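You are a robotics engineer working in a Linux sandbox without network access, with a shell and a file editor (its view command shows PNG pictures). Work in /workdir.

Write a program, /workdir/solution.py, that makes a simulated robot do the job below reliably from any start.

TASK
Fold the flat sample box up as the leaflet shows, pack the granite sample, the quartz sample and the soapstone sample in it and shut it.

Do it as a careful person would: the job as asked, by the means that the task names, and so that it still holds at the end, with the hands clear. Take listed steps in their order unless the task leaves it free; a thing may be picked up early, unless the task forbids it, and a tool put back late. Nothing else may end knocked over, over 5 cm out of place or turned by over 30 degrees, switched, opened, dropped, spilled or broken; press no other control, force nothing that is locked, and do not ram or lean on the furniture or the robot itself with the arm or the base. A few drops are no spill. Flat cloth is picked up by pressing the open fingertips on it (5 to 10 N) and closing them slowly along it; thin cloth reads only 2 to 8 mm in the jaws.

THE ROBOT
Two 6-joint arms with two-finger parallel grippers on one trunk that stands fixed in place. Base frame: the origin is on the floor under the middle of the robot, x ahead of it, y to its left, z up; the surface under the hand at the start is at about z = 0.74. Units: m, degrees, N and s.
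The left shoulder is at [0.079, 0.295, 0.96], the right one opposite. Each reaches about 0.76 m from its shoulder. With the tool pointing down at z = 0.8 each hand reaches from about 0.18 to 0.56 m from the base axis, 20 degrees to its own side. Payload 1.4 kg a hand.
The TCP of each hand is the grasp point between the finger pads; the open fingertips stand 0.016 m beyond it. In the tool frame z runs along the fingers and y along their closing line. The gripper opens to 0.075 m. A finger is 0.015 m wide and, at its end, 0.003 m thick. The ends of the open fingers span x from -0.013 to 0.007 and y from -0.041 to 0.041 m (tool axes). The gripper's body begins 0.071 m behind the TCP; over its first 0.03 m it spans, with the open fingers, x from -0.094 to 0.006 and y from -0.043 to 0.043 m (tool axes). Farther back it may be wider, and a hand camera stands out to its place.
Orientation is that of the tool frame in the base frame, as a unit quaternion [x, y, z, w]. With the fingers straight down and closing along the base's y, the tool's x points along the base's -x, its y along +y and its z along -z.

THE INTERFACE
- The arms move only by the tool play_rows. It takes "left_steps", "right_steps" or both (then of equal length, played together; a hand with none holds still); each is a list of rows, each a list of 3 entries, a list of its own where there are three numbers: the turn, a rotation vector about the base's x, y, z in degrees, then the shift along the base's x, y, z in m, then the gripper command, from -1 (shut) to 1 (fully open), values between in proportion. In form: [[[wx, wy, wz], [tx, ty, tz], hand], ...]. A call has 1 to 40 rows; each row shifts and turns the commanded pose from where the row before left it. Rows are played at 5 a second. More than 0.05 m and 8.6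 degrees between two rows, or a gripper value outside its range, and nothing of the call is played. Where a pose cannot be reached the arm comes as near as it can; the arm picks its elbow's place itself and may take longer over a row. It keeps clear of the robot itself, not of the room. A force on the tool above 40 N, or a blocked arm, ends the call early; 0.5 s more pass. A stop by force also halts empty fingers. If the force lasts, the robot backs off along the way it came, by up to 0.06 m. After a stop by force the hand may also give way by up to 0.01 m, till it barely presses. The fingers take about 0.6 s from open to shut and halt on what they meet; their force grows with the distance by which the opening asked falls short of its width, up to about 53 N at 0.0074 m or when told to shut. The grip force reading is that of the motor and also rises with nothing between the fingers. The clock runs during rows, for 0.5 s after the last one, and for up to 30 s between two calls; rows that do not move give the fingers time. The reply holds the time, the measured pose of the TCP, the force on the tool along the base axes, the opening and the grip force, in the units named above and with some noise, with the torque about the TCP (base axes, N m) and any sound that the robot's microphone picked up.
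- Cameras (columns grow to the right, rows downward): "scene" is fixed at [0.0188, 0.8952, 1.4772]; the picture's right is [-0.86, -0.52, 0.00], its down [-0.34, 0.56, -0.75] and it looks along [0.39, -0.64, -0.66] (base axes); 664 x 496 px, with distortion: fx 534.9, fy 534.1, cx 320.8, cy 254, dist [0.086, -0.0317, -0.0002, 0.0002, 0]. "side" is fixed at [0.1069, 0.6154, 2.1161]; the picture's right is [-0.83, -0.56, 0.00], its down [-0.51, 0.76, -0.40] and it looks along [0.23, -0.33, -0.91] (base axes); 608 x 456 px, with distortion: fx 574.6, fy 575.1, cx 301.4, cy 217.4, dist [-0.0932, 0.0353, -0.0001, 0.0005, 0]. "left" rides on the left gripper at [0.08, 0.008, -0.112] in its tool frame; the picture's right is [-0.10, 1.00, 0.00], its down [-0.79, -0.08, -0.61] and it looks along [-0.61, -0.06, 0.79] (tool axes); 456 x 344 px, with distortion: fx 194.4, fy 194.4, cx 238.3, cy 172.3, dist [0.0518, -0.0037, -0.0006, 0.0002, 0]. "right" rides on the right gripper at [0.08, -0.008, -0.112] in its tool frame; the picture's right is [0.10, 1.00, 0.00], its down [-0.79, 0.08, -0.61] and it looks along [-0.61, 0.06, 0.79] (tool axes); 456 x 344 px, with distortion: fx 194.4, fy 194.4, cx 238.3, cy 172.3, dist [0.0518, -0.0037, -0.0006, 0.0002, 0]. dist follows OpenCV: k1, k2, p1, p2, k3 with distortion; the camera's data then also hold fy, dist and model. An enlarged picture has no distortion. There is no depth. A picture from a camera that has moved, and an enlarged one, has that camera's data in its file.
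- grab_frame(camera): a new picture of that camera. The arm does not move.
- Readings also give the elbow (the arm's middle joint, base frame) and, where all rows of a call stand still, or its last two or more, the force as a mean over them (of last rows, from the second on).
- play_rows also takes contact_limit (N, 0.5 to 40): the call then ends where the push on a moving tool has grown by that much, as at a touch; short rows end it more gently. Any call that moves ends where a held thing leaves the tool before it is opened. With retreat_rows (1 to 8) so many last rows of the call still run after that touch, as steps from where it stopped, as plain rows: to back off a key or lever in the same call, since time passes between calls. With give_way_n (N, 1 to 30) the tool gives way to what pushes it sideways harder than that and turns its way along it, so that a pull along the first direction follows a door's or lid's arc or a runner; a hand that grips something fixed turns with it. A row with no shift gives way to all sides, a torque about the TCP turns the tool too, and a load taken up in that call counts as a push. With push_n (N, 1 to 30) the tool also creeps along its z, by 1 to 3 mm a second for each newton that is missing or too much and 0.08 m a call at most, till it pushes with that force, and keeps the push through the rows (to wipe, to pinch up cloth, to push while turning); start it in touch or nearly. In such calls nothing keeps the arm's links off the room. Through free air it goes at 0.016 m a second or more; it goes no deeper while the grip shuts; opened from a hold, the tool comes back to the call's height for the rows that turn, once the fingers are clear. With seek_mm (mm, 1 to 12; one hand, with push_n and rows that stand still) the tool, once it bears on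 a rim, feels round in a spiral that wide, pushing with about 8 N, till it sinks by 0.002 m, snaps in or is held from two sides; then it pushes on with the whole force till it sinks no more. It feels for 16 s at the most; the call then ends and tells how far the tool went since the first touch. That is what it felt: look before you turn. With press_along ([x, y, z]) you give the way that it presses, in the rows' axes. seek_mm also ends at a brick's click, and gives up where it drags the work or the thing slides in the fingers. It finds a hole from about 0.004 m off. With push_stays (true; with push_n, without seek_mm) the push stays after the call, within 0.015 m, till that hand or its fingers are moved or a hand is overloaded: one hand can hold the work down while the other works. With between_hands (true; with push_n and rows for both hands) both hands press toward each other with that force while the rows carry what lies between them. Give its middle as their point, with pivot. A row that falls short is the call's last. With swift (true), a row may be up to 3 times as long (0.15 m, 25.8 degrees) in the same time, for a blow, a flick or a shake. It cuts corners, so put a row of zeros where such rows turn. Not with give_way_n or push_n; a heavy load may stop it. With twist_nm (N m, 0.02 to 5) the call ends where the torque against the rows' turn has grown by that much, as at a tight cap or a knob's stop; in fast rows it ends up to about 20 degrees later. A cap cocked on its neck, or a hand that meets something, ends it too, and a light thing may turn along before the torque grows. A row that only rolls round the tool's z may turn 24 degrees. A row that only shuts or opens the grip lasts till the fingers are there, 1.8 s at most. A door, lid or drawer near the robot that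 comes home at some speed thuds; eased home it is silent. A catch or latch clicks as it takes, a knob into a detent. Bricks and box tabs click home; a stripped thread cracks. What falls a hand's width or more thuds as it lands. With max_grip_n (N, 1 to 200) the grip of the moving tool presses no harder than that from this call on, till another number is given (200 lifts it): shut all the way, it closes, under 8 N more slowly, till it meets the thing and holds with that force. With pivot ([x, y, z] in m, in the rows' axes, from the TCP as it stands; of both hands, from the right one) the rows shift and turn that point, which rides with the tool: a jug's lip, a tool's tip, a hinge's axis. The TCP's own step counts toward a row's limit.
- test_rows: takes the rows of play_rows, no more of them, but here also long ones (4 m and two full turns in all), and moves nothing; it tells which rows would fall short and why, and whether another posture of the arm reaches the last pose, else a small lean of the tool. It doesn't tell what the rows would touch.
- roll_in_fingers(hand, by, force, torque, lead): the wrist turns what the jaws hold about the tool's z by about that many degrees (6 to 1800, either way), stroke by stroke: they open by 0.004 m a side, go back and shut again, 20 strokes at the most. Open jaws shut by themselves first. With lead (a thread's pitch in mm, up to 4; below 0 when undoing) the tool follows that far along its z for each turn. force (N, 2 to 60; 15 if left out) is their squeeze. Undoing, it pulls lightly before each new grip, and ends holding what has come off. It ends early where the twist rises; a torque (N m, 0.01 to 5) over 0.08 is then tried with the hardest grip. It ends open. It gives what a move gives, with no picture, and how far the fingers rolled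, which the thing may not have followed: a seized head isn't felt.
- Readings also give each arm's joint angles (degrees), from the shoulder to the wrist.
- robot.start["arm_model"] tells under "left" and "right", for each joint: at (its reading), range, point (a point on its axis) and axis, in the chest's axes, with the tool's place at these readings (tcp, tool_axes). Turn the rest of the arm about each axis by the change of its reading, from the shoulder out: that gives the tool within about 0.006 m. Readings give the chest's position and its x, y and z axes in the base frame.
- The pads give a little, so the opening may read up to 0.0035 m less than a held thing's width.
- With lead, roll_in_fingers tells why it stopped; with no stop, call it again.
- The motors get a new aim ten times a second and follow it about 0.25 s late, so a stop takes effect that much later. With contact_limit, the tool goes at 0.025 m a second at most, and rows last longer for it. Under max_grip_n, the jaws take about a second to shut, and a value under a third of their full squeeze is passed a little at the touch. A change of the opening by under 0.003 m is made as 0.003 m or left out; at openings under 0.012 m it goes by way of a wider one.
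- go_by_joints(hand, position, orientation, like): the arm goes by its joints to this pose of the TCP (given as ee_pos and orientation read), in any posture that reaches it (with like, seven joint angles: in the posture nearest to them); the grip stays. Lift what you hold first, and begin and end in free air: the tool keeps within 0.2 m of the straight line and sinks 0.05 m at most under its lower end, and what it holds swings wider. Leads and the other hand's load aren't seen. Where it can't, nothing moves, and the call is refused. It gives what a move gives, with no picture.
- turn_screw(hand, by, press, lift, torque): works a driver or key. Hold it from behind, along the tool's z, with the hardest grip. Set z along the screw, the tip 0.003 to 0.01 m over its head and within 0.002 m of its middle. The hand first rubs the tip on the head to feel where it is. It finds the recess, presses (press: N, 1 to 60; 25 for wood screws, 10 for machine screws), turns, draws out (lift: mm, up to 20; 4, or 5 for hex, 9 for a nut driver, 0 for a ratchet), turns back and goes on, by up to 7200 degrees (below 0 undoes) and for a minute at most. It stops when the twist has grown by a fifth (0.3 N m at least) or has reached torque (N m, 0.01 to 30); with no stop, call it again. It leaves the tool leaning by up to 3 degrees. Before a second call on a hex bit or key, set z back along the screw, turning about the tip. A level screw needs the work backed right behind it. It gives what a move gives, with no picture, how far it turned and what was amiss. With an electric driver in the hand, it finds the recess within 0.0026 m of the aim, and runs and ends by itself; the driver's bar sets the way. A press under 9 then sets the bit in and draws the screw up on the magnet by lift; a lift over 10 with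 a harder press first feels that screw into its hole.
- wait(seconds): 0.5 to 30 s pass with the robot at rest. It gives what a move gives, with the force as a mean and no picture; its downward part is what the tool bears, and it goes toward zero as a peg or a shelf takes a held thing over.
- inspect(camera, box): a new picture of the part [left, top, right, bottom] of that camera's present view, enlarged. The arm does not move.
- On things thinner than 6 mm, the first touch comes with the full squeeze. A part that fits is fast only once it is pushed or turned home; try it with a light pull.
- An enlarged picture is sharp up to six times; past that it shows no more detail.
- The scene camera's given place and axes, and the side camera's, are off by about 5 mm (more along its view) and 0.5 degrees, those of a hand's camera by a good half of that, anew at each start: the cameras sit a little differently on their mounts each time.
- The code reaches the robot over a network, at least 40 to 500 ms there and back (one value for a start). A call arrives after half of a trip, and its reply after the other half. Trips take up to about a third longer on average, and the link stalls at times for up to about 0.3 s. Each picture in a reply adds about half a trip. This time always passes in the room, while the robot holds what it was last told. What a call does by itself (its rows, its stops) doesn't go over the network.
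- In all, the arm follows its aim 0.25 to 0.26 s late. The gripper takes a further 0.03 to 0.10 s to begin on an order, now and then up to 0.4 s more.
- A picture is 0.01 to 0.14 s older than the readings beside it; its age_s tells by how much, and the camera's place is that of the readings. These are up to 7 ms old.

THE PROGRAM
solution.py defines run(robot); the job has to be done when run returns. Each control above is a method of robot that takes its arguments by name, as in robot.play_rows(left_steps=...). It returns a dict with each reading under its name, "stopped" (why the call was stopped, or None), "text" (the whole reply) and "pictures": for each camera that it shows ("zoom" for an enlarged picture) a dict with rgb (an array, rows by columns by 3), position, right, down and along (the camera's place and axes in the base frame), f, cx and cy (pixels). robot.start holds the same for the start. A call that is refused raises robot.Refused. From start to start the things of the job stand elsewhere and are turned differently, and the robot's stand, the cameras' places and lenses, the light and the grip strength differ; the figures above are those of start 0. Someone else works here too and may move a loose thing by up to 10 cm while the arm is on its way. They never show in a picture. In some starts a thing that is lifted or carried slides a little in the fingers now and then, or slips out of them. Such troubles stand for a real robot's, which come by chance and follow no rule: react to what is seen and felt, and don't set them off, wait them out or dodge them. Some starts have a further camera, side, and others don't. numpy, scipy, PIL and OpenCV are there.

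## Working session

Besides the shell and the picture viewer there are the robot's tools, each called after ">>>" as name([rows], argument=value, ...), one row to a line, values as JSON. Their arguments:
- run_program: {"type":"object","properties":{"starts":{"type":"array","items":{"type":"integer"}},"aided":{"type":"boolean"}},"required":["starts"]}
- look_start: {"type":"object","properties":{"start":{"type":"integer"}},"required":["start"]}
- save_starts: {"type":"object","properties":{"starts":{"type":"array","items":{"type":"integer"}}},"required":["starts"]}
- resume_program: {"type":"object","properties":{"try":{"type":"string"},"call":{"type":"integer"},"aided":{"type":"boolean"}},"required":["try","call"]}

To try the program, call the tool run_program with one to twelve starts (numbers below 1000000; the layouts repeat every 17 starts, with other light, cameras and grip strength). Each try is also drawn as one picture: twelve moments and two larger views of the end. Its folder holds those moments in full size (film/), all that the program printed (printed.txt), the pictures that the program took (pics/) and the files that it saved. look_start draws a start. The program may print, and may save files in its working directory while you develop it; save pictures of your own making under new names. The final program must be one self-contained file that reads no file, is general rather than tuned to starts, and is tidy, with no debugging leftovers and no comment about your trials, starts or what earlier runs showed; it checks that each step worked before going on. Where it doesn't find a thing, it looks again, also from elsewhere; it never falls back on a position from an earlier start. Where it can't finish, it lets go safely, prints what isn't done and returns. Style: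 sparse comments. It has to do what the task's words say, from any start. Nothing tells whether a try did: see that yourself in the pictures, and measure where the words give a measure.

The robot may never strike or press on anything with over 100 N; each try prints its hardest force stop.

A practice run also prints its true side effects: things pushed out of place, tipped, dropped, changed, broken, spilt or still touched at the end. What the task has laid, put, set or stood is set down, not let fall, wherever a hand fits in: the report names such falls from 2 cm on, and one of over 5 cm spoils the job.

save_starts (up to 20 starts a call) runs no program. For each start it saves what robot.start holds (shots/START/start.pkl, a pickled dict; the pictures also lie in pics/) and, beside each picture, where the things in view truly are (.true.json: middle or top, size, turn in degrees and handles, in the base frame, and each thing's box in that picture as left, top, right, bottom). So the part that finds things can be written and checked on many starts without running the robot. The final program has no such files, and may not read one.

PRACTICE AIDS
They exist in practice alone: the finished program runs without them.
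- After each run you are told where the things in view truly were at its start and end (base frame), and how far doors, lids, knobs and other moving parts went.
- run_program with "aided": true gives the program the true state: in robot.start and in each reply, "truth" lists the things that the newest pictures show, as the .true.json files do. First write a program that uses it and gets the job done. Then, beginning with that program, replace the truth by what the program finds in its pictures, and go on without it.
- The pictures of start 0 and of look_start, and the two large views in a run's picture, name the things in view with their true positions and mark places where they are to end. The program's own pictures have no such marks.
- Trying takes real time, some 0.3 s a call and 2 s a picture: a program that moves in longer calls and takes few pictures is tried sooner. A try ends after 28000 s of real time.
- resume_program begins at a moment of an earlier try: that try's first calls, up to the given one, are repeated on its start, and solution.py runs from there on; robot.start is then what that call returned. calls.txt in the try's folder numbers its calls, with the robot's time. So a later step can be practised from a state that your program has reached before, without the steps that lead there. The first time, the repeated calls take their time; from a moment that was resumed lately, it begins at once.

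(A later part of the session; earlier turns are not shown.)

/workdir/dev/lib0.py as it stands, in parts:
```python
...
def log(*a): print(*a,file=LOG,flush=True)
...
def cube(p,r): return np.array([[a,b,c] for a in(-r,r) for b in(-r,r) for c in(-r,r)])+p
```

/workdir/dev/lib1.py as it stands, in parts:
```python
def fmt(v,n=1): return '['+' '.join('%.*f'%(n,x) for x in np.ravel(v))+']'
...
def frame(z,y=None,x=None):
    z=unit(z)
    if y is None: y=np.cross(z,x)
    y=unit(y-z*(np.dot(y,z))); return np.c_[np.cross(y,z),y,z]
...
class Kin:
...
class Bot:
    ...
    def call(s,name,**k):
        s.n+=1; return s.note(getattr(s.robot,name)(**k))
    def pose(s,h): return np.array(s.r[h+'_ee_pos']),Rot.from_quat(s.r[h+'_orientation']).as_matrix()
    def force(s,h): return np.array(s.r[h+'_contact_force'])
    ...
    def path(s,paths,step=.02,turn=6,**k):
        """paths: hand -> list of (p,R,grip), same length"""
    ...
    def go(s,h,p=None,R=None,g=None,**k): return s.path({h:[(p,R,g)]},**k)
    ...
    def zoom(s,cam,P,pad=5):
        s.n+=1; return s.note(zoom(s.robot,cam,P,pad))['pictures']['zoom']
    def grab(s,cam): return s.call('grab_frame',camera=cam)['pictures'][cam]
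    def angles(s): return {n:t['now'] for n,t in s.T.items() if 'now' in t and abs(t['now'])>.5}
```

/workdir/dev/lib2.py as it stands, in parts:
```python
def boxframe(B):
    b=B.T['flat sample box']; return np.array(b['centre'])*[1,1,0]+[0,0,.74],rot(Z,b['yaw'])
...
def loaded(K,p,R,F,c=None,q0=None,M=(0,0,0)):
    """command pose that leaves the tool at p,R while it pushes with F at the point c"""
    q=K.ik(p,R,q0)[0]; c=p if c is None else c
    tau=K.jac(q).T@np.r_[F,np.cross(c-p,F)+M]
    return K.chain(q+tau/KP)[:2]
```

View /tmp/a.png

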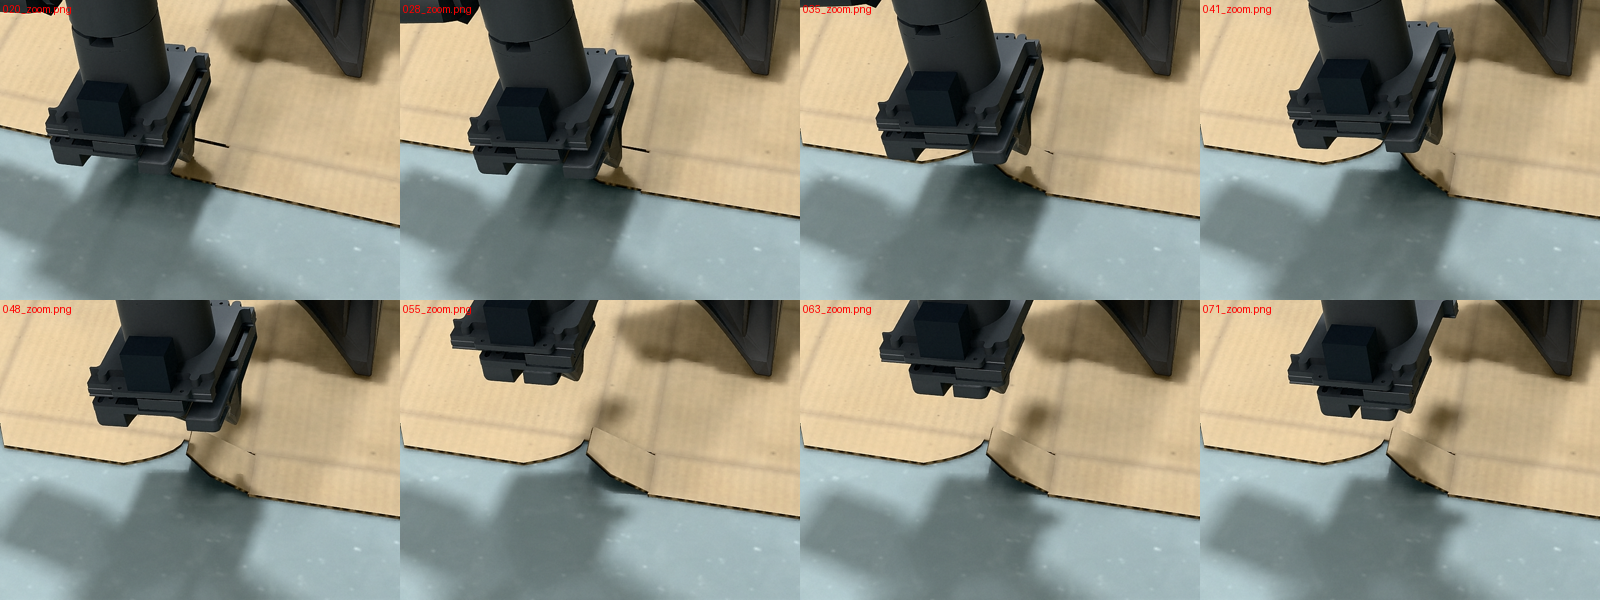

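```bash
cd /workdir; ls; ls runs; cat mk.sh; wc -l dev/*.py; cat dev/lib0.py dev/lib1.py
```

```text
dev
mk.sh
pics
runs
shots
solution.py
start0
002_start1
003_start12
004_start12
005_start12
006_start12
007_start12
008_start12
009_start12
010_start12
011_start12
012_start12
013_start12
014_start12
015_start12
#!/bin/bash
cd /workdir; cat dev/lib0.py dev/lib1.py dev/lib3.py dev/lib2.py - > solution.py
   16 dev/lib0.py
   80 dev/lib1.py
   24 dev/lib2.py
   97 dev/lib3.py
   12 dev/sheet.py
  229 total
import numpy as np, pickle, json
from scipy.spatial.transform import Rotation as Rot
np.set_printoptions(precision=4,suppress=True,linewidth=200)
LOG=open('log.txt','w')
def log(*a): print(*a,file=LOG,flush=True)
def project(c,P):
    d=np.atleast_2d(P)-c['position']; z=d@c['along']; x=d@c['right']/z; y=d@c['down']/z
    if 'dist' in c:
        k1,k2,p1,p2,k3=c['dist']; r=x*x+y*y; g=1+r*(k1+r*(k2+r*k3))
        x,y=x*g+2*p1*x*y+p2*(r+2*x*x),y*g+p1*(r+2*y*y)+2*p2*x*y
    return np.c_[c['f']*x+c['cx'],c.get('fy',c['f'])*y+c['cy']]
def zoom(robot,cam,P,pad=5):
    c=robot.start['pictures'][cam]; uv=project(c,P); h,w=c['rgb'].shape[:2]
    b=[max(0,uv[:,0].min()-pad),max(0,uv[:,1].min()-pad),min(w,uv[:,0].max()+pad),min(h,uv[:,1].max()+pad)]
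    return robot.inspect(camera=cam,box=[int(v) for v in b])
def cube(p,r): return np.array([[a,b,c] for a in(-r,r) for b in(-r,r) for c in(-r,r)])+p
def fmt(v,n=1): return '['+' '.join('%.*f'%(n,x) for x in np.ravel(v))+']'
def unit(v): v=np.asarray(v,float); return v/np.linalg.norm(v)
def rv(v): return Rot.from_rotvec(v).as_matrix()
def rot(axis,deg): return rv(unit(axis)*np.radians(deg))
def rlog(R): return Rot.from_matrix(R).as_rotvec()
X,Y,Z=np.eye(3)
def frame(z,y=None,x=None):
    z=unit(z)
    if y is None: y=np.cross(z,x)
    y=unit(y-z*(np.dot(y,z))); return np.c_[np.cross(y,z),y,z]
DOWN=frame(-Z,Y)
class Kin:
    def __init__(s,start,hand):
        m=start['arm_model'][hand]; keep=[i for i in range(7) if np.linalg.norm(m['axis'][i])>.5]; s.keep=keep
        C=np.array(start['chest axes']).T; c=np.array(start['chest position'])
        s.at=np.radians(m['at'])[keep]; s.lim=np.radians(m['range'])[keep]
        s.pt=np.array(m['point'])[keep]@C.T+c; s.ax=np.array([unit(a) for a in np.array(m['axis'])[keep]])@C.T
        s.p0=C@m['tcp']+c; s.R0=Rot.from_matrix(C@np.array(m['tool_axes']).T).as_matrix()
    def chain(s,q):
        R=np.eye(3); t=np.zeros(3); P=[];A=[]
        for p,a,d in zip(s.pt,s.ax,q-s.at):
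            P.append(R@p+t); A.append(R@a)
            K=np.array([[0,-a[2],a[1]],[a[2],0,-a[0]],[-a[1],a[0],0]]); Q=np.eye(3)+np.sin(d)*K+(1-np.cos(d))*K@K
            t=R@(p-Q@p)+t; R=R@Q
        return R@s.p0+t,R@s.R0,np.array(P),np.array(A)
    def jac(s,q):
        p,R,P,A=s.chain(q); return np.r_[np.cross(A,p-P).T,A.T]
    def ik(s,p,R,q=None):
        q=(s.at if q is None else q).copy()
        for _ in range(60):
            p1,R1,P,A=s.chain(q); e=np.r_[p-p1,.2*rlog(R@R1.T)]
            if np.linalg.norm(e)<2e-5: break
            J=np.r_[np.cross(A,p1-P).T,.2*A.T]
            d=J.T@np.linalg.solve(J@J.T+2e-5*np.eye(6),e); q=q+d*min(1,.4/max(abs(d).max(),1e-9))
        return q,(np.degrees(np.minimum(q-s.lim[:,0],s.lim[:,1]-q).min()) if np.linalg.norm(e)<1e-3 else -99)
REC=[]
class Bot:
    def __init__(s,robot):
        s.robot=robot; s.r=dict(robot.start); s.T={}; s.note(robot.start); s.n=0
        s.cmd={h:s.pose(h) for h in('left','right')}; s.grip={h:1. for h in s.cmd}
    def note(s,r):
        s.r.update({k:v for k,v in r.items()})
        for t in r.get('truth',[]): s.T[t['name'].replace('flat sample box ','')]=t
        return r
    def call(s,name,**k):
        s.n+=1; return s.note(getattr(s.robot,name)(**k))
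    def pose(s,h): return np.array(s.r[h+'_ee_pos']),Rot.from_quat(s.r[h+'_orientation']).as_matrix()
    def force(s,h): return np.array(s.r[h+'_contact_force'])
    def q(s,h): return np.radians(np.array(s.r[h+'_joint angles'])[[0,1,3,4,5,6]])
    def path(s,paths,step=.02,turn=6,**k):
        """paths: hand -> list of (p,R,grip), same length"""
        rows={h:[] for h in paths}; cur={h:s.cmd[h]+(s.grip[h],) for h in paths}
        for i in range(len(next(iter(paths.values())))):
            n=1; D={}
            for h in paths:
                p,R,g=paths[h][i]; p0,R0,g0=cur[h]
                p=p0 if p is None else np.array(p,float); R=R0 if R is None else R; g=g0 if g is None else g
                D[h]=(np.degrees(rlog(R@R0.T)),p-p0,g0,g); cur[h]=(p,R,g)
                n=max(n,int(np.ceil(np.linalg.norm(p-p0)/step-1e-6)),int(np.ceil(np.linalg.norm(D[h][0])/turn-1e-6)))
            for h,(w,d,g0,g) in D.items():
                rows[h]+=[[(w/n).tolist(),(d/n).tolist(),float(g0+(g-g0)*(j+1)/n)] for j in range(n)]
        N=len(next(iter(rows.values())))
        for a in range(0,N,40):
            r=s.call('play_rows',**{h+'_steps':rows[h][a:a+40] for h in rows},**k)
            bad=r['stopped'] or any('reach' in key for key in r)
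            if bad:
                log('STOP',r['stopped'],[(key,r[key]) for key in r if 'reach' in key])
                for h in paths: s.cmd[h]=s.pose(h); s.grip[h]=rows[h][a:a+40][-1][2]
                return r
        for h in paths: s.cmd[h]=cur[h][:2]; s.grip[h]=cur[h][2]
        REC.append((dict(s.cmd),{k:v for k,v in r.items() if k not in('pictures','truth','text')})); pickle.dump(REC,open('rec.pkl','wb'))
        return r
    def go(s,h,p=None,R=None,g=None,**k): return s.path({h:[(p,R,g)]},**k)
    def by(s,h,d,**k): return s.go(h,s.cmd[h][0]+d,**k)
    def show(s,h,tag=''):
        p,R=s.pose(h); log(tag,s.n,h[0],'p',fmt(p*1000),'e',fmt((p-s.cmd[h][0])*1000),'F',fmt(s.force(h)))
    def zoom(s,cam,P,pad=5):
        s.n+=1; return s.note(zoom(s.robot,cam,P,pad))['pictures']['zoom']
    def grab(s,cam): return s.call('grab_frame',camera=cam)['pictures'][cam]
    def angles(s): return {n:t['now'] for n,t in s.T.items() if 'now' in t and abs(t['now'])>.5}
```

```bash
cd /workdir; cat dev/lib2.py dev/lib3.py; cat dev/sheet.py; sed -n '/^def run/,$p' solution.py
```

```text
def boxframe(B):
    b=B.T['flat sample box']; return np.array(b['centre'])*[1,1,0]+[0,0,.74],rot(Z,b['yaw'])
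def snap(B,P,r=.06,cams=('scene',)):
    for c in cams: B.zoom(c,cube(np.array(P),r))
def touch(B,h,d=-Z,step=.003,n=20,lag=.004):
    """step along d until the tool stops following"""
    d=unit(d); last=None; stuck=0
    for i in range(n):
        p=B.pose(h)[0]; B.by(h,d*step); m=(B.pose(h)[0]-p)@d
        stuck=stuck+step-m if m<.45*step else 0
        if stuck>lag and i>1: break
    B.show(h,'touch'); return B.pose(h)[0]
def true_pose(B,h):
    o,Rb=boxframe(B); c=B.grab(h); p,R=B.pose(h); o,Rb=boxframe(B)
    k,n,N,sd=fit_flat(c,o,Rb,own_mask(c,p,R,B.r[h+'_opening']))
    dR=axes(k)@axes(c).T; pt=k['position']+dR@(p-c['position'])
    log('true',h,n,N,'tcp err',fmt((pt-p)*1000),'rot',fmt(np.degrees(rlog(dR))),'sd',fmt(sd[:3]*1000),'tip',fmt(((pt+dR@R@[0,0,.016])-o)@Rb*1000))
    return pt,dR@R
KP=np.array([80,80,80,10,10,10.])
def loaded(K,p,R,F,c=None,q0=None,M=(0,0,0)):
    """command pose that leaves the tool at p,R while it pushes with F at the point c"""
    q=K.ik(p,R,q0)[0]; c=p if c is None else c
    tau=K.jac(q).T@np.r_[F,np.cross(c-p,F)+M]
    return K.chain(q+tau/KP)[:2]
import cv2
from scipy.ndimage import map_coordinates
TH=.003
def _mirror(p): return p+[(-u,v) for u,v in p[::-1]]
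def _panels():
    P={'base':(None,None,None,_mirror([(96.2,-81.5),(96.2,81.5)])),
       'front wall':('base',(0,-81.5),(-1,0),_mirror([(97.7,-125.3),(97.7,-87),(96.2,-81.5)])),
       'wall top':('front wall',(0,-125.3),(-1,0),_mirror([(93.5,-131.3),(93.5,-125.3)])),
       'inner wall':('wall top',(0,-131.3),(-1,0),_mirror([(35.5,-173),(38.6,-176),(68.2,-176),(71.3,-173),(90.3,-173),(93.5,-131.3)])),
       'back wall':('base',(0,81.5),(1,0),_mirror([(96.2,81.5),(96.2,125)])),
       'lid':('back wall',(0,125),(1,0),_mirror([(92.4,125),(92.4,277)])),
       'flap':('lid',(0,277),(1,0),_mirror([(87.3,277),(75,311)]))}
    for s,n in((1,'right'),(-1,'left')):
        f=lambda p:[(s*u,v) for u,v in p][::s]
        P[n+' side']=('base',(s*96.2,0),(0,-s),f([(96.2,-78.6),(139,-78.6),(139,78.6),(96.2,78.6)]))
        P[n+' front ear']=(n+' side',(0,-78.6),(-1,0),f([(100,-134.3),(127,-134.3),(137,-115),(137,-78.6),(100,-78.6)]))
        P[n+' back ear']=(n+' side',(0,78.6),(1,0),f([(99.8,78.6),(137,78.6),(137,108),(127,127.7),(99.8,127.7)]))
        P[n+' lid wing']=('lid',(s*92.4,0),(0,-s),f([(92.4,130.8),(99.5,132.3),(105,135.9),(112,143.3),(119.4,154.5),(126.4,168),(126.4,256),(92.4,270)]))
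    return {n:(a,None if a is None else np.r_[np.array(b)/1000,0],None if a is None else np.r_[c,0.],np.array(d)/1000) for n,(a,b,c,d) in P.items()}
PANELS=_panels()
SLOTS=[np.array([(s*34.5,-78),(s*34.5,-73),(s*71.7,-73),(s*71.7,-78)][::s])/1000 for s in(1,-1)]
def inside(poly,P):
    a=poly; b=np.roll(poly,-1,0); x,y=P[:,:1],P[:,1:2]
    c=((a[:,1]>y)!=(b[:,1]>y))&(x<(b[:,0]-a[:,0])*(y-a[:,1])/(b[:,1]-a[:,1]+1e-12)+a[:,0])
    return c.sum(1)%2==1
def _rim():
    out={}
    for n,(par,_,_,poly) in PANELS.items():
        P=[];N=[]
        for pl in [poly]+(SLOTS if n=='base' else []):
            for a,b in zip(pl,np.roll(pl,-1,0)):
                L=np.linalg.norm(b-a)
                if L<.007: continue
                k=int(L/.004); t=(b-a)/L
                for i in range(k): P.append(a+t*(.002+(L-.004)*(i+.5)/k)); N.append([t[1],-t[0]])
        P=np.array(P);N=np.array(N); mate=np.full(len(P),'',object)
        for m,(p2,_,_,pl) in PANELS.items():
            if m!=n and (p2==n or par==m): mate[inside(pl,P+N*.0005)]=m if p2==n else n
        out[n]=(np.c_[P,0*P[:,0]],np.c_[N,0*P[:,0]],mate)
    return out
RIM=_rim()
def panel_poses(ang):
    T={'base':(np.eye(3),np.array([0,0,TH/2]))}
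    for n,(par,p,ax,_) in PANELS.items():
        if par:
            R,t=T[par]; Q=rot(ax,ang.get(n,0)); T[n]=(R@Q,t+R@(p-Q@p))
    return T
def axes(c): return np.c_[c['right'],c['down'],c['along']]
def placed(c,p,R): return dict(c,position=p,right=R[:,0],down=R[:,1],along=R[:,2])
def draw(c,o,Rb,ang,scale=2,col=(255,0,0),im=None):
    if im is None: im=cv2.resize(c['rgb'],None,fx=scale,fy=scale,interpolation=cv2.INTER_CUBIC)
    for n,(R,t) in panel_poses(ang).items():
        P=(RIM[n][0]@R.T+t)@Rb.T+o; nz=Rb@R[:,2]; P=P+nz*TH/2*np.sign((c['position']-P[0])@nz)
        ok=(P-c['position'])@c['along']>.35*np.linalg.norm(P-c['position'],axis=1)
        for u,v in (project(c,P[ok])+.5)*scale-.5:
            if abs(u)<5000 and abs(v)<5000: cv2.circle(im,(int(u*16),int(v*16)),14,col,-1,cv2.LINE_AA,4)
    return im
def hand_hulls(opening):
    H=[]
    for s in(1,-1):
        g=opening/2
        H.append([(x,s*(g+y),z) for x,z,t in((.007,.016,.003),(-.005,.016,.003),(.007,-.012,.007),(-.034,-.012,.007)) for y in(0,t)])
        H.append([(x,s*(g+y),z) for x,z,t in((.007,-.012,.007),(-.034,-.012,.007),(.007,-.063,.024),(-.085,-.063,.024)) for y in(0,t)])
        H.append([(x,s*(g+y),z) for x in(.007,-.097) for y in(-.042,.024) for z in(-.058,-.073)])
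    H.append([(x,y,z) for x in(.007,-.094) for y in(-.048,.048) for z in(-.071,-.09)])
    H.append([(x,y,z) for x in(-.014,-.074) for y in(-.03,.03) for z in(-.09,-.15)])
    return [np.array(h) for h in H]
def own_mask(c,p,R,opening,pad=7):
    m=np.zeros(c['rgb'].shape[:2],np.uint8); flat={k:v for k,v in c.items() if k!='dist'}
    for h in hand_hulls(opening):
        cv2.fillConvexPoly(m,cv2.convexHull(project(flat,h@R.T+p).astype(np.int32)),1)
    return cv2.dilate(m,np.ones((2*pad+1,2*pad+1),np.uint8))
def warmth(c):
    im=c['rgb'].astype(np.float32); return cv2.GaussianBlur((im[...,0]-im[...,2])/(im.sum(2)+120),(0,0),.6)
def fit_flat(c,o,Rb,mask=None,reach=(30,20,12,6,3,3),prior=(.02,.15)):
    """camera pose from the flat blank"""
    P=np.vstack([p[m==''] for p,n,m in RIM.values()]); N=np.vstack([n[m==''] for p,n,m in RIM.values()])
    P=(P+[0,0,TH])@Rb.T+o; N=N@Rb.T; F=warmth(c); h,w=F.shape; p0,R0=c['position'],axes(c); x=np.zeros(6)
    cam=lambda x: placed(c,p0+x[:3],rv(x[3:])@R0)
    for r in reach:
        k=cam(x); uv=project(k,P); d=P-k['position']
        ok=(d@k['along']>.45*np.linalg.norm(d,axis=1))&(uv>3).all(1)&(uv<[w-4,h-4]).all(1)
        Q=P[ok]; uv=uv[ok]; t=project(k,Q+np.cross(Z,N[ok])*.001)-uv; n=np.c_[t[:,1],-t[:,0]]; n/=np.linalg.norm(n,axis=1)[:,None]
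        n*=np.sign(((project(k,Q+N[ok]*.001)-uv)*n).sum(1))[:,None]
        s=np.arange(-r-2,r+2.01,.5); S=uv[:,None]+s[None,:,None]*n[:,None]
        f=map_coordinates(F,[S[...,1],S[...,0]],order=1,mode='nearest'); g=f[:,:-4]-f[:,4:]
        if mask is not None: g=g*(map_coordinates(mask,[S[...,1],S[...,0]],order=0,mode='nearest')[:,2:-2]==0)
        g2=g[:,1:-1]*np.exp(-.5*(s[3:-3]/r)**2); j=g2.argmax(1)+1; i=np.arange(len(j)); a,b,e=g[i,j-1],g[i,j],g[i,j+1]
        off=s[2:-2][j]+.25*np.clip((a-e)/np.minimum(a-2*b+e,-1e-6),-1,1); good=b>.03
        Q,n,tgt=Q[good],n[good],(uv+off[:,None]*n)[good]
        res=lambda x:((project(cam(x),Q)-tgt)*n).sum(1)
        for it in range(6):
            e=res(x); J=np.array([(res(x+d*1e-5)-e)/1e-5 for d in np.eye(6)]).T
            wt=1/(1+(e/max(.5,r/(3+it)))**2)**2; L=np.diag(np.repeat(1/np.array(prior)**2,3))*3
            x=x-np.linalg.solve(J.T@(J*wt[:,None])+L,J.T@(wt*e)+L@x)
    e=res(x); C=np.linalg.inv(J.T@(J*wt[:,None])+L)
    return cam(x),(abs(e)<1).sum(),ok.sum(),np.sqrt(np.diag(C))
import sys,glob
from PIL import Image,ImageDraw
run=sorted(glob.glob('/workdir/runs/*'))[-1] if sys.argv[1]=='last' else glob.glob('/workdir/runs/'+sys.argv[1]+'*')[0]
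pat=sys.argv[2] if len(sys.argv)>2 else 'pics/*zoom*.png'
fs=sorted(glob.glob(run+'/'+pat))
if len(sys.argv)>3: fs=eval('fs['+sys.argv[3]+']')
w=int(sys.argv[4]) if len(sys.argv)>4 else 500; h=w*3//4
n=min(len(fs),max(1,(1600 if w<600 else 1400)//w))
M=Image.new('RGB',(w*n,h*((len(fs)+n-1)//n)))
for i,f in enumerate(fs):
    im=Image.open(f).convert('RGB'); im.thumbnail((w,h)); ImageDraw.Draw(im).text((3,3),f.split('/')[-1],fill=(255,0,0)); M.paste(im,((i%n)*w,(i//n)*h))
M.save('/tmp/a.png'); print(run,len(fs))
def run(robot):
    B=Bot(robot); K=Kin(robot.start,'left'); KR=Kin(robot.start,'right')
    o,Rb=boxframe(B); W=lambda u,v,z: o+Rb@[u,v,z]; U,V,_=Rb.T
    Rt=lambda a: frame(-Z*np.cos(np.radians(a))-V*np.sin(np.radians(a)),-V)
    RR=frame(-Z*np.cos(.5)-U*np.sin(.5),-U)
    G=lambda w: w/.0375-1
    def at(O,a,w,F=None):
        p=O-Rt(a)@[0,-w/2,.016]
        return (p,Rt(a),G(w)) if F is None else (*loaded(K,p,Rt(a),F,O),G(w))
    def tip(): p,R=B.pose('left'); return p+R@[0,-B.r['left_opening']/2,.016]
    def look(t=''):
        B.zoom('scene',cube(W(-.11,0.1,0.02),.06)); log(t,'p',fmt((tip()-p0)@Rb*1000),'F',fmt(B.force('left')@Rb),B.angles(),B.T['flat sample box']['centre']); return B.angles().get('left back ear',0)
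    log(K.ik(*at(W(-.122,.135,.01),10,.03)[:2]))
    B.path({'left':[at(W(-.122,.130,.1),10,.03)],'right':[(W(.0,0,.12),RR,-1)]})
    B.path({'left':[at(W(-.124,.130,.012),10,.03)],'right':[(W(.0,0,.026),RR,-1)]})
    for h in('right','left'): touch(B,h)
    ph,Rh=B.pose('right'); hold=lambda F: (*loaded(KR,ph,Rh,F,ph+Rh[:,2]*.016),-1)
    B.go('right',*hold(-Z*12)); B.show('right')
    p0=tip(); look(); B.go('left',*at(p0,10,.03)); B.go('left',*at(p0-V*.008,10,.03,-V*5-Z),step=.004); p0=tip(); look()
    L=.049
    for th in range(5,61,5):
        t=np.radians(th); rad=V*np.cos(t)+Z*np.sin(t); tan=-V*np.sin(t)+Z*np.cos(t)
        B.go('left',*at(p0-V*L+rad*L,10,.03,-rad*6+tan*2.5),step=.004)
        if th%10: continue
        a=look(th)
        if th>10 and a<th/3: B.by('left',Z*.05); return
    B.go('left',*at(p0-V*L+rad*(L+.01),10,.03),step=.005); look('rel')
    H=p0-V*L
    for th in (90,120,150):
        B.go('left',*at(H+V*.06+Z*.07,10,0)); B.go('left',*at(H+V*.055+Z*.012,10,0))
        B.path({'left':[at(H+(V*np.cos(t)+Z*np.sin(t))*.04+V*.003,10,0,(-V*np.sin(t)+Z*np.cos(t))*(2 if t>.7 else 0)) for t in np.radians(np.arange(20,th+1,5))]},step=.008)
        look(th); B.go('left',*at(tip()+V*.05+Z*.04,10,0)); look('rel')
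    B.call('wait',seconds=20); look('wait')
```

View /workdir/start0/pics/000_scene.png

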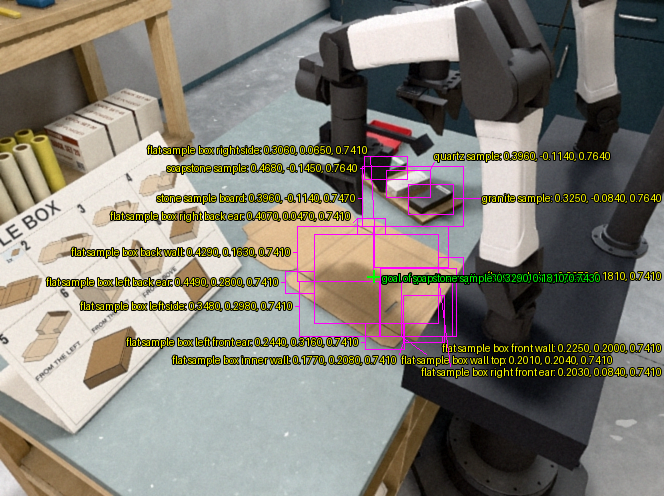

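```bash
cd /workdir; ls runs/015_start12 runs/015_start12/pics runs/002_start1/pics; cat runs/015_start12/log.txt; python3 -c "
import json
for t in json.load(open('shots/12/pics/000_side.true.json')) if True else []: print(t)
" | cut -c1-400
```

```text
runs/002_start1/pics:
000_left.json
000_left.png
000_right.json
000_right.png
000_scene.json
000_scene.png
000_side.json
000_side.png
001_zoom.json
001_zoom.png
002_zoom.json
002_zoom.png
003_zoom.json
003_zoom.png
004_zoom.json
004_zoom.png
005_zoom.json
005_zoom.png
006_zoom.json
006_zoom.png

runs/015_start12:
calls.txt
film
film.png
log.txt
pics
printed.txt
rec.pkl
solution.py

runs/015_start12/pics:
000_left.json
000_left.png
000_right.json
000_right.png
000_scene.json
000_scene.png
000_side.json
000_side.png
020_zoom.json
020_zoom.png
024_zoom.json
024_zoom.png
028_zoom.json
028_zoom.png
031_zoom.json
031_zoom.png
035_zoom.json
035_zoom.png
038_zoom.json
038_zoom.png
041_zoom.json
041_zoom.png
045_zoom.json
045_zoom.png
048_zoom.json
048_zoom.png
053_zoom.json
053_zoom.png
055_zoom.json
055_zoom.png
061_zoom.json
061_zoom.png
063_zoom.json
063_zoom.png
069_zoom.json
069_zoom.png
071_zoom.json
071_zoom.png
074_zoom.json
074_zoom.png
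(array([-0.0621,  0.832 ,  1.5338,  0.9497,  1.5543,  1.6647]), np.float64(22.617382203230356))
touch 7 r p [356.1 138.4 763.8] e [4.1 0.4 12.8] F [-0.7 -1.7 3.3]
touch 15 l p [452.5 279.4 757.4] e [3.3 0.5 11.0] F [0.8 0.7 5.2]
 16 r p [354.7 137.2 760.4] e [15.4 40.4 53.4] F [4.8 3.9 11.8]
 p [0.0 0.0 0.0] F [-1.0 1.7 2.5] {} [0.352, 0.138, 0.741]
 p [0.0 0.0 0.0] F [-0.2 7.4 1.1] {} [0.352, 0.138, 0.741]
10 p [-3.0 -16.7 3.0] F [-0.4 4.8 -1.7] {'left back ear': 2.9} [0.346, 0.131, 0.741]
20 p [-4.0 -19.9 12.1] F [-0.8 7.1 -1.0] {'left back ear': 13.4} [0.345, 0.131, 0.741]
30 p [-4.6 -22.6 18.1] F [-0.9 6.5 -0.2] {'left back ear': 20.5} [0.345, 0.131, 0.741]
40 p [-4.9 -26.1 24.3] F [-0.9 7.2 0.2] {'left back ear': 28.5} [0.344, 0.131, 0.741]
50 p [-4.8 -30.0 29.6] F [0.2 6.6 1.7] {'left back ear': 35.9} [0.344, 0.131, 0.741]
60 p [-4.5 -37.1 37.8] F [-0.7 7.0 2.7] {'left back ear': 48.4} [0.344, 0.131, 0.741]
rel p [-3.4 -25.3 47.1] F [-0.4 -1.0 -1.5] {'left back ear': 22.8} [0.344, 0.131, 0.741]
90 p [-3.4 -64.1 36.6] F [-0.6 3.4 -0.8] {'left back ear': 22.8} [0.344, 0.131, 0.741]
rel p [-2.1 -13.0 78.4] F [-0.2 -6.5 0.9] {'left back ear': 22.8} [0.344, 0.131, 0.741]
120 p [-4.1 -82.6 29.4] F [-0.9 3.5 -0.3] {'left back ear': 22.8} [0.344, 0.131, 0.741]
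rel p [-2.7 -31.8 72.5] F [0.2 -6.2 0.7] {'left back ear': 22.8} [0.344, 0.131, 0.741]
150 p [-4.4 -88.5 16.2] F [0.1 2.2 -0.3] {'left back ear': 22.8} [0.344, 0.131, 0.741]
rel p [-4.7 -37.9 57.8] F [-0.7 -2.8 0.9] {'left back ear': 22.8} [0.344, 0.131, 0.741]
wait p [-5.2 -36.4 58.0] F [-0.2 -1.8 0.4] {'left back ear': 22.8} [0.344, 0.131, 0.741]
time_s
things
```

```bash
cd /workdir; sed -n '40,56p' runs/015_start12/calls.txt | cut -c1-160; python3 - <<'E'
import pickle,json,numpy as np
s=pickle.load(open('shots/12/start.pkl','rb'))
print(s.keys())
for t in json.load(open('shots/12/pics/000_side.true.json'))['things']: print(str(t)[:420])
R=pickle.load(open('runs/015_start12/rec.pkl','rb')); print(len(R)); print([round(r[1]['clock'],1) for r in R])
E
```

```text
40 45.1 s inspect
41 46.6 s play_rows
42 48.1 s play_rows
43 52.3 s play_rows
44 52.6 s inspect
45 54.3 s play_rows
46 54.6 s inspect
47 56.0 s play_rows
48 57.4 s play_rows
49 62.9 s play_rows
50 63.2 s inspect
51 64.9 s play_rows
52 65.2 s inspect
53 66.8 s play_rows
54 68.2 s play_rows
55 74.8 s play_rows
56 75.2 s inspect
dict_keys(['stopped', 'text', 'clock', 'left_ee_pos', 'left_orientation', 'left_contact_force', 'left_moment', 'left_opening', 'left_gripper_force', 'left_joint angles', 'left_elbow', 'right_ee_pos', 'right_orientation', 'right_contact_force', 'right_moment', 'right_opening', 'right_gripper_force', 'right_joint angles', 'right_elbow', 'chest position', 'chest axes', 'pictures', 'arm_model'])
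{'name': 'flat sample box', 'centre': [0.352, 0.138, 0.741], 'size': [0.193, 0.163, 0.003], 'yaw': -81.0, 'tilt': 0, 'foot_top_z': [0.74, 0.743], 'box': [289, 157, 362, 225]}
{'name': 'granite sample', 'centre': [0.375, -0.08, 0.764], 'size': [0.042, 0.1, 0.02], 'yaw': -4.0, 'tilt': 0, 'foot_top_z': [0.754, 0.774], 'box': [267, 132, 293, 162]}
{'name': 'flat sample box inside', 'top': [0.354, 0.138, 0.743], 'size': [0.166, 0.126], 'yaw': -81.0}
{'name': 'quartz sample', 'centre': [0.453, -0.089, 0.764], 'size': [0.042, 0.1, 0.02], 'yaw': -9.0, 'tilt': 0, 'foot_top_z': [0.754, 0.774], 'box': [249, 143, 274, 173]}
{'name': 'soapstone sample', 'centre': [0.53, -0.097, 0.764], 'size': [0.042, 0.1, 0.02], 'yaw': -5.0, 'tilt': 0, 'foot_top_z': [0.754, 0.774], 'box': [230, 154, 256, 185]}
{'name': 'stone sample board', 'centre': [0.453, -0.089, 0.747], 'size': [0.24, 0.125, 0.014], 'yaw': -6.0, 'tilt': 0, 'foot_top_z': [0.74, 0.754], 'box': [224, 129, 301, 192]}
{'name': 'flat sample box right front ear', 'centre': [0.268, 0.004, 0.741], 'handles': [[0.246, 0.005, 0.741]], 'moves': 'turns', 'axis': [-0.16, 0.99, 0.0], 'pivot': [0.294, 0.008, 0.741], 'now': 0.0, 'shut_open': [90.0, 0.0], 'box': [310, 149, 319, 157]}
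{'name': 'flat sample box right side', 'centre': [0.371, 0.021, 0.741], 'moves': 'turns', 'axis': [-0.99, -0.16, 0.0], 'pivot': [0.368, 0.042, 0.741], 'now': 0.0, 'shut_open': [90.0, 0.0], 'box': [280, 150, 319, 189]}
{'name': 'flat sample box front wall', 'centre': [0.25, 0.121, 0.741], 'moves': 'turns', 'axis': [-0.16, 0.99, 0.0], 'pivot': [0.272, 0.124, 0.741], 'now': -0.0, 'shut_open': [90.0, 0.0], 'box': [319, 153, 370, 190]}
{'name': 'flat sample box wall top', 'centre': [0.226, 0.117, 0.741], 'moves': 'turns', 'axis': [-0.16, 0.99, 0.0], 'pivot': [0.229, 0.117, 0.741], 'now': -0.0, 'shut_open': [90.0, 0.0], 'box': [335, 153, 370, 181]}
{'name': 'flat sample box inner wall', 'centre': [0.202, 0.113, 0.741], 'handles': [[0.189, 0.111, 0.741]], 'moves': 'turns', 'axis': [-0.16, 0.99, 0.0], 'pivot': [0.223, 0.116, 0.741], 'now': -0.0, 'shut_open': [90.0, 0.0], 'box': [336, 151, 377, 180]}
{'name': 'flat sample box left side', 'centre': [0.333, 0.254, 0.741], 'moves': 'turns', 'axis': [0.99, 0.16, 0.0], 'pivot': [0.337, 0.233, 0.741], 'now': 0.0, 'shut_open': [90.0, 0.0], 'box': [333, 191, 372, 233]}
{'name': 'flat sample box right back ear', 'centre': [0.473, 0.038, 0.741], 'handles': [[0.49, 0.045, 0.741]], 'moves': 'turns', 'axis': [0.16, -0.99, 0.0], 'pivot': [0.449, 0.033, 0.741], 'now': 0.0, 'shut_open': [90.0, 0.0], 'box': [273, 181, 289, 198]}
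{'name': 'flat sample box left front ear', 'centre': [0.229, 0.237, 0.741], 'handles': [[0.21, 0.225, 0.741]], 'moves': 'turns', 'axis': [-0.16, 0.99, 0.0], 'pivot': [0.256, 0.242, 0.741], 'now': 0.0, 'shut_open': [90.0, 0.0], 'box': [363, 181, 379, 199]}
{'name': 'flat sample box back wall', 'centre': [0.454, 0.154, 0.741], 'moves': 'turns', 'axis': [0.16, -0.99, 0.0], 'pivot': [0.433, 0.151, 0.741], 'now': -0.0, 'shut_open': [90.0, 0.0], 'box': [281, 189, 332, 235]}
{'name': 'flat sample box left back ear', 'centre': [0.435, 0.27, 0.741], 'handles': [[0.454, 0.265, 0.741]], 'moves': 'turns', 'axis': [0.16, -0.99, 0.0], 'pivot': [0.41, 0.267, 0.741], 'now': 0.0, 'shut_open': [90.0, 0.0], 'box': [324, 225, 342, 241]}
43
[4.1, 5.9, 6.9, 7.9, 8.9, 9.9, 10.9, 12.0, 13.0, 14.0, 15.0, 16.1, 17.1, 18.1, 19.1, 20.7, 22.2, 25.8, 27.9, 28.8, 30.3, 31.3, 32.8, 33.8, 35.3, 36.3, 37.8, 38.8, 40.3, 41.3, 44.8, 46.6, 48.1, 52.3, 54.3, 56.0, 57.4, 62.9, 64.9, 66.8, 68.2, 74.8, 76.9]
```

```bash
cd /workdir; cat >> dev/lib2.py <<'E'
def resumed(robot,run,clock):
    import glob
    d=glob.glob('/workdir/runs/%s*'%run)[0]; st=pickle.load(open('/workdir/shots/%s/start.pkl'%d.split('start')[-1],'rb'))
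    rec=[r for r in pickle.load(open(d+'/rec.pkl','rb')) if r[1]['clock']<=clock+.05][-1]
    new=dict(robot.start); st.update(rec[1]); st.update({k:v for k,v in new.items() if k!='pictures'}); robot.start.update(st)
    B=Bot(robot); B.cmd=dict(rec[0]); B.grip={h:rec[1][h+'_opening']/.0375-1 if rec[1][h+'_opening']>.002 else -1 for h in B.cmd}
    return B
E
./mk.sh <<'E'
def run(robot):
    B=resumed(robot,'015',54.6); K=Kin(robot.start,'left')
    B.grab('side'); B.grab('scene')
    o,Rb=boxframe(B); W=lambda u,v,z: o+Rb@[u,v,z]; U,V,_=Rb.T; log(o,Rb)
    Rt=lambda a: frame(-Z*np.cos(np.radians(a))-V*np.sin(np.radians(a)),-V)
    def at(O,a,w,F=None):
        p=O-Rt(a)@[0,-w/2,.016]
        return (p,Rt(a),-1) if F is None else (*loaded(K,p,Rt(a),F,O),-1)
    def tip(): p,R=B.pose('left'); return p+R@[0,0,.016]
    def look(t=''):
        B.zoom('scene',cube(W(-.11,0.09,0.02),.06)); log(t,'p',fmt((tip()-o)@Rb*1000),'F',fmt(B.force('left')@Rb),B.angles(),B.T['flat sample box']['centre'],B.T['flat sample box']['yaw'])
    H=W(-.113,.0786,.0015)
    for th in (70,95,120,145,170):
        B.go('left',*at(H+V*.07+Z*.07,10,0)); B.go('left',*at(H+V*.065+Z*.011,10,0))
        B.path({'left':[at(H+(V*np.cos(t)+Z*np.sin(t))*.036,10,0,(-V*np.sin(t)+Z*np.cos(t))*(2 if t>.7 else 0)) for t in np.radians(np.arange(20,th+1,5))]},step=.008)
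        look(th); B.go('left',*at(tip()+V*.04+Z*.04,10,0)); look('rel')
    B.call('wait',seconds=20); look('wait')
E
```

```text
(no output)
```

>>> resume_program(try="015_start12", call=46, aided=true)

```text
start 12: the program ran to its end; ended at 132 s after 34 calls; force stops 0; side effects: sample box is still touched; picture: runs/016_start12/film.png
truly, at the start (base frame, m): flat sample box middle [0.352, 0.138, 0.741], turned -81.0 degrees; granite sample middle [0.375, -0.08, 0.764], turned -4.0 degrees; flat sample box inside top [0.354, 0.138, 0.743], turned -81.0 degrees; quartz sample middle [0.453, -0.089, 0.764], turned -9.0 degrees; soapstone sample middle [0.53, -0.097, 0.764], turned -5.0 degrees; stone sample board middle [0.453, -0.089, 0.747], turned -6.0 degrees; flat sample box right front ear middle [0.268, 0.004, 0.741], turned to 0.0 degrees (shut 90.0, open 0.0); flat sample box right side middle [0.371, 0.021, 0.741], turned to 0.0 degrees (shut 90.0, open 0.0); flat sample box front wall middle [0.25, 0.121, 0.741], turned to -0.0 degrees (shut 90.0, open 0.0); flat sample box wall top middle [0.226, 0.117, 0.741], turned to -0.0 degrees (shut 90.0, open 0.0); flat sample box inner wall middle [0.202, 0.113, 0.741], turned to -0.0 degrees (shut 90.0, open 0.0); flat sample box left side middle [0.333, 0.254, 0.741], turned to 0.0 degrees (shut 90.0, open 0.0); flat sample box right back ear middle [0.473, 0.038, 0.741], turned to 0.0 degrees (shut 90.0, open 0.0); flat sample box left front ear middle [0.229, 0.237, 0.741], turned to 0.0 degrees (shut 90.0, open 0.0); flat sample box back wall middle [0.454, 0.154, 0.741], turned to -0.0 degrees (shut 90.0, open 0.0); flat sample box left back ear middle [0.435,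 0.27, 0.741], turned to 0.0 degrees (shut 90.0, open 0.0)
truly, at the end (base frame, m): flat sample box middle [0.344, 0.131, 0.741], turned -75.0 degrees; granite sample middle [0.375, -0.081, 0.764], turned -4.0 degrees; flat sample box inside top [0.345, 0.132, 0.743], turned -75.0 degrees; quartz sample middle [0.453, -0.089, 0.764], turned -9.0 degrees; soapstone sample middle [0.53, -0.097, 0.764], turned -5.0 degrees; flat sample box left back ear middle [0.388, 0.265, 0.766], turned to 93.6 degrees (shut 90.0, open 0.0); flat sample box back wall middle [0.443, 0.158, 0.741], turned to 0.0 degrees (shut 90.0, open 0.0); flat sample box right side middle [0.374, 0.017, 0.742], turned to 0.0 degrees (shut 90.0, open 0.0); flat sample box left side middle [0.313, 0.245, 0.742], turned to 0.0 degrees (shut 90.0, open 0.0); flat sample box front wall middle [0.244, 0.105, 0.742], turned to 0.0 degrees (shut 90.0, open 0.0); flat sample box left lid wing middle [0.513, 0.288, 0.742], turned to 0.0 degrees (shut 90.0, open 0.0); flat sample box wall top middle [0.22, 0.098, 0.742], turned to -0.0 degrees (shut 90.0, open 0.0); flat sample box right back ear middle [0.473, 0.044, 0.742], turned to 0.1 degrees (shut 90.0, open 0.0); flat sample box right front ear middle [0.272, -0.01, 0.742], turned to 0.0 degrees (shut 90.0, open 0.0); flat sample box inner wall middle [0.196, 0.092, 0.742], turned to -0.0 degrees (shut 90.0, open 0.0); flat sample box lid middle [0.538, 0.183, 0.741], turned to -0.0 degrees (shut 90.0, open 0.0)
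truly, parts that move: flat sample box right front ear turns from 90 (shut) to 0 (open) degrees: 0 at the start, 0 to 0 on the way, 0 at the end; flat sample box right side turns from 90 (shut) to 0 (open) degrees: 0 at the start, 0 to 0 on the way, 0 at the end; flat sample box front wall turns from 90 (shut) to 0 (open) degrees: -0 at the start, -0 to -0 on the way, 0 at the end; flat sample box wall top turns from 90 (shut) to 0 (open) degrees: -0 at the start, -0 to -0 on the way, -0 at the end; flat sample box inner wall turns from 90 (shut) to 0 (open) degrees: -0 at the start, -0 to -0 on the way, -0 at the end; flat sample box left side turns from 90 (shut) to 0 (open) degrees: 0 at the start, 0 to 0 on the way, 0 at the end; flat sample box right back ear turns from 90 (shut) to 0 (open) degrees: 0 at the start, 0 to 0.1 on the way, 0.1 at the end; flat sample box left front ear turns from 90 (shut) to 0 (open) degrees: 0 at the start, 0 to 0 on the way, 0 at the end
```

```bash
cd /workdir; cat $(ls -d runs/* | tail -1)/log.txt; python3 dev/sheet.py last 'pics/*zoom*.png' ':' 400
```

```text
[0.344 0.131 0.74 ] [[ 0.2588  0.9659  0.    ]
 [-0.9659  0.2588  0.    ]
 [ 0.      0.      1.    ]]
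70 p [-117.1 82.7 33.2] F [-0.2 -0.6 -0.4] {'left back ear': 87.0} [0.344, 0.131, 0.741] -75.0
rel p [-115.6 123.5 76.8] F [-1.4 -5.4 -0.7] {'left back ear': 43.4} [0.344, 0.131, 0.741] -75.0
95 p [-117.2 64.1 34.6] F [-0.5 3.2 0.3] {'left back ear': 115.7} [0.344, 0.131, 0.741] -75.0
rel p [-117.7 104.2 72.4] F [0.8 -0.2 -0.6] {'left back ear': 59.4} [0.344, 0.131, 0.741] -75.0
120 p [-118.2 51.2 29.0] F [-0.2 3.3 -0.5] {'left back ear': 136.1} [0.344, 0.131, 0.741] -75.0
rel p [-117.0 91.4 67.0] F [0.4 -3.5 -0.8] {'left back ear': 71.0} [0.344, 0.131, 0.741] -75.0
145 p [-117.6 42.5 19.0] F [-0.3 2.4 0.6] {'left back ear': 154.7} [0.344, 0.131, 0.741] -75.0
rel p [-117.4 82.2 54.3] F [1.0 1.8 -1.0] {'left back ear': 83.1} [0.344, 0.131, 0.741] -75.0
170 p [-117.0 42.4 8.6] F [-0.9 1.3 1.5] {'left back ear': 169.0} [0.344, 0.131, 0.741] -75.0
rel p [-116.2 83.3 49.3] F [-0.2 -5.0 0.0] {'left back ear': 93.7} [0.344, 0.131, 0.741] -75.0
wait p [-116.7 84.6 49.5] F [0.6 -2.3 0.2] {'left back ear': 93.6} [0.344, 0.131, 0.741] -75.0
/workdir/runs/016_start12 12
```

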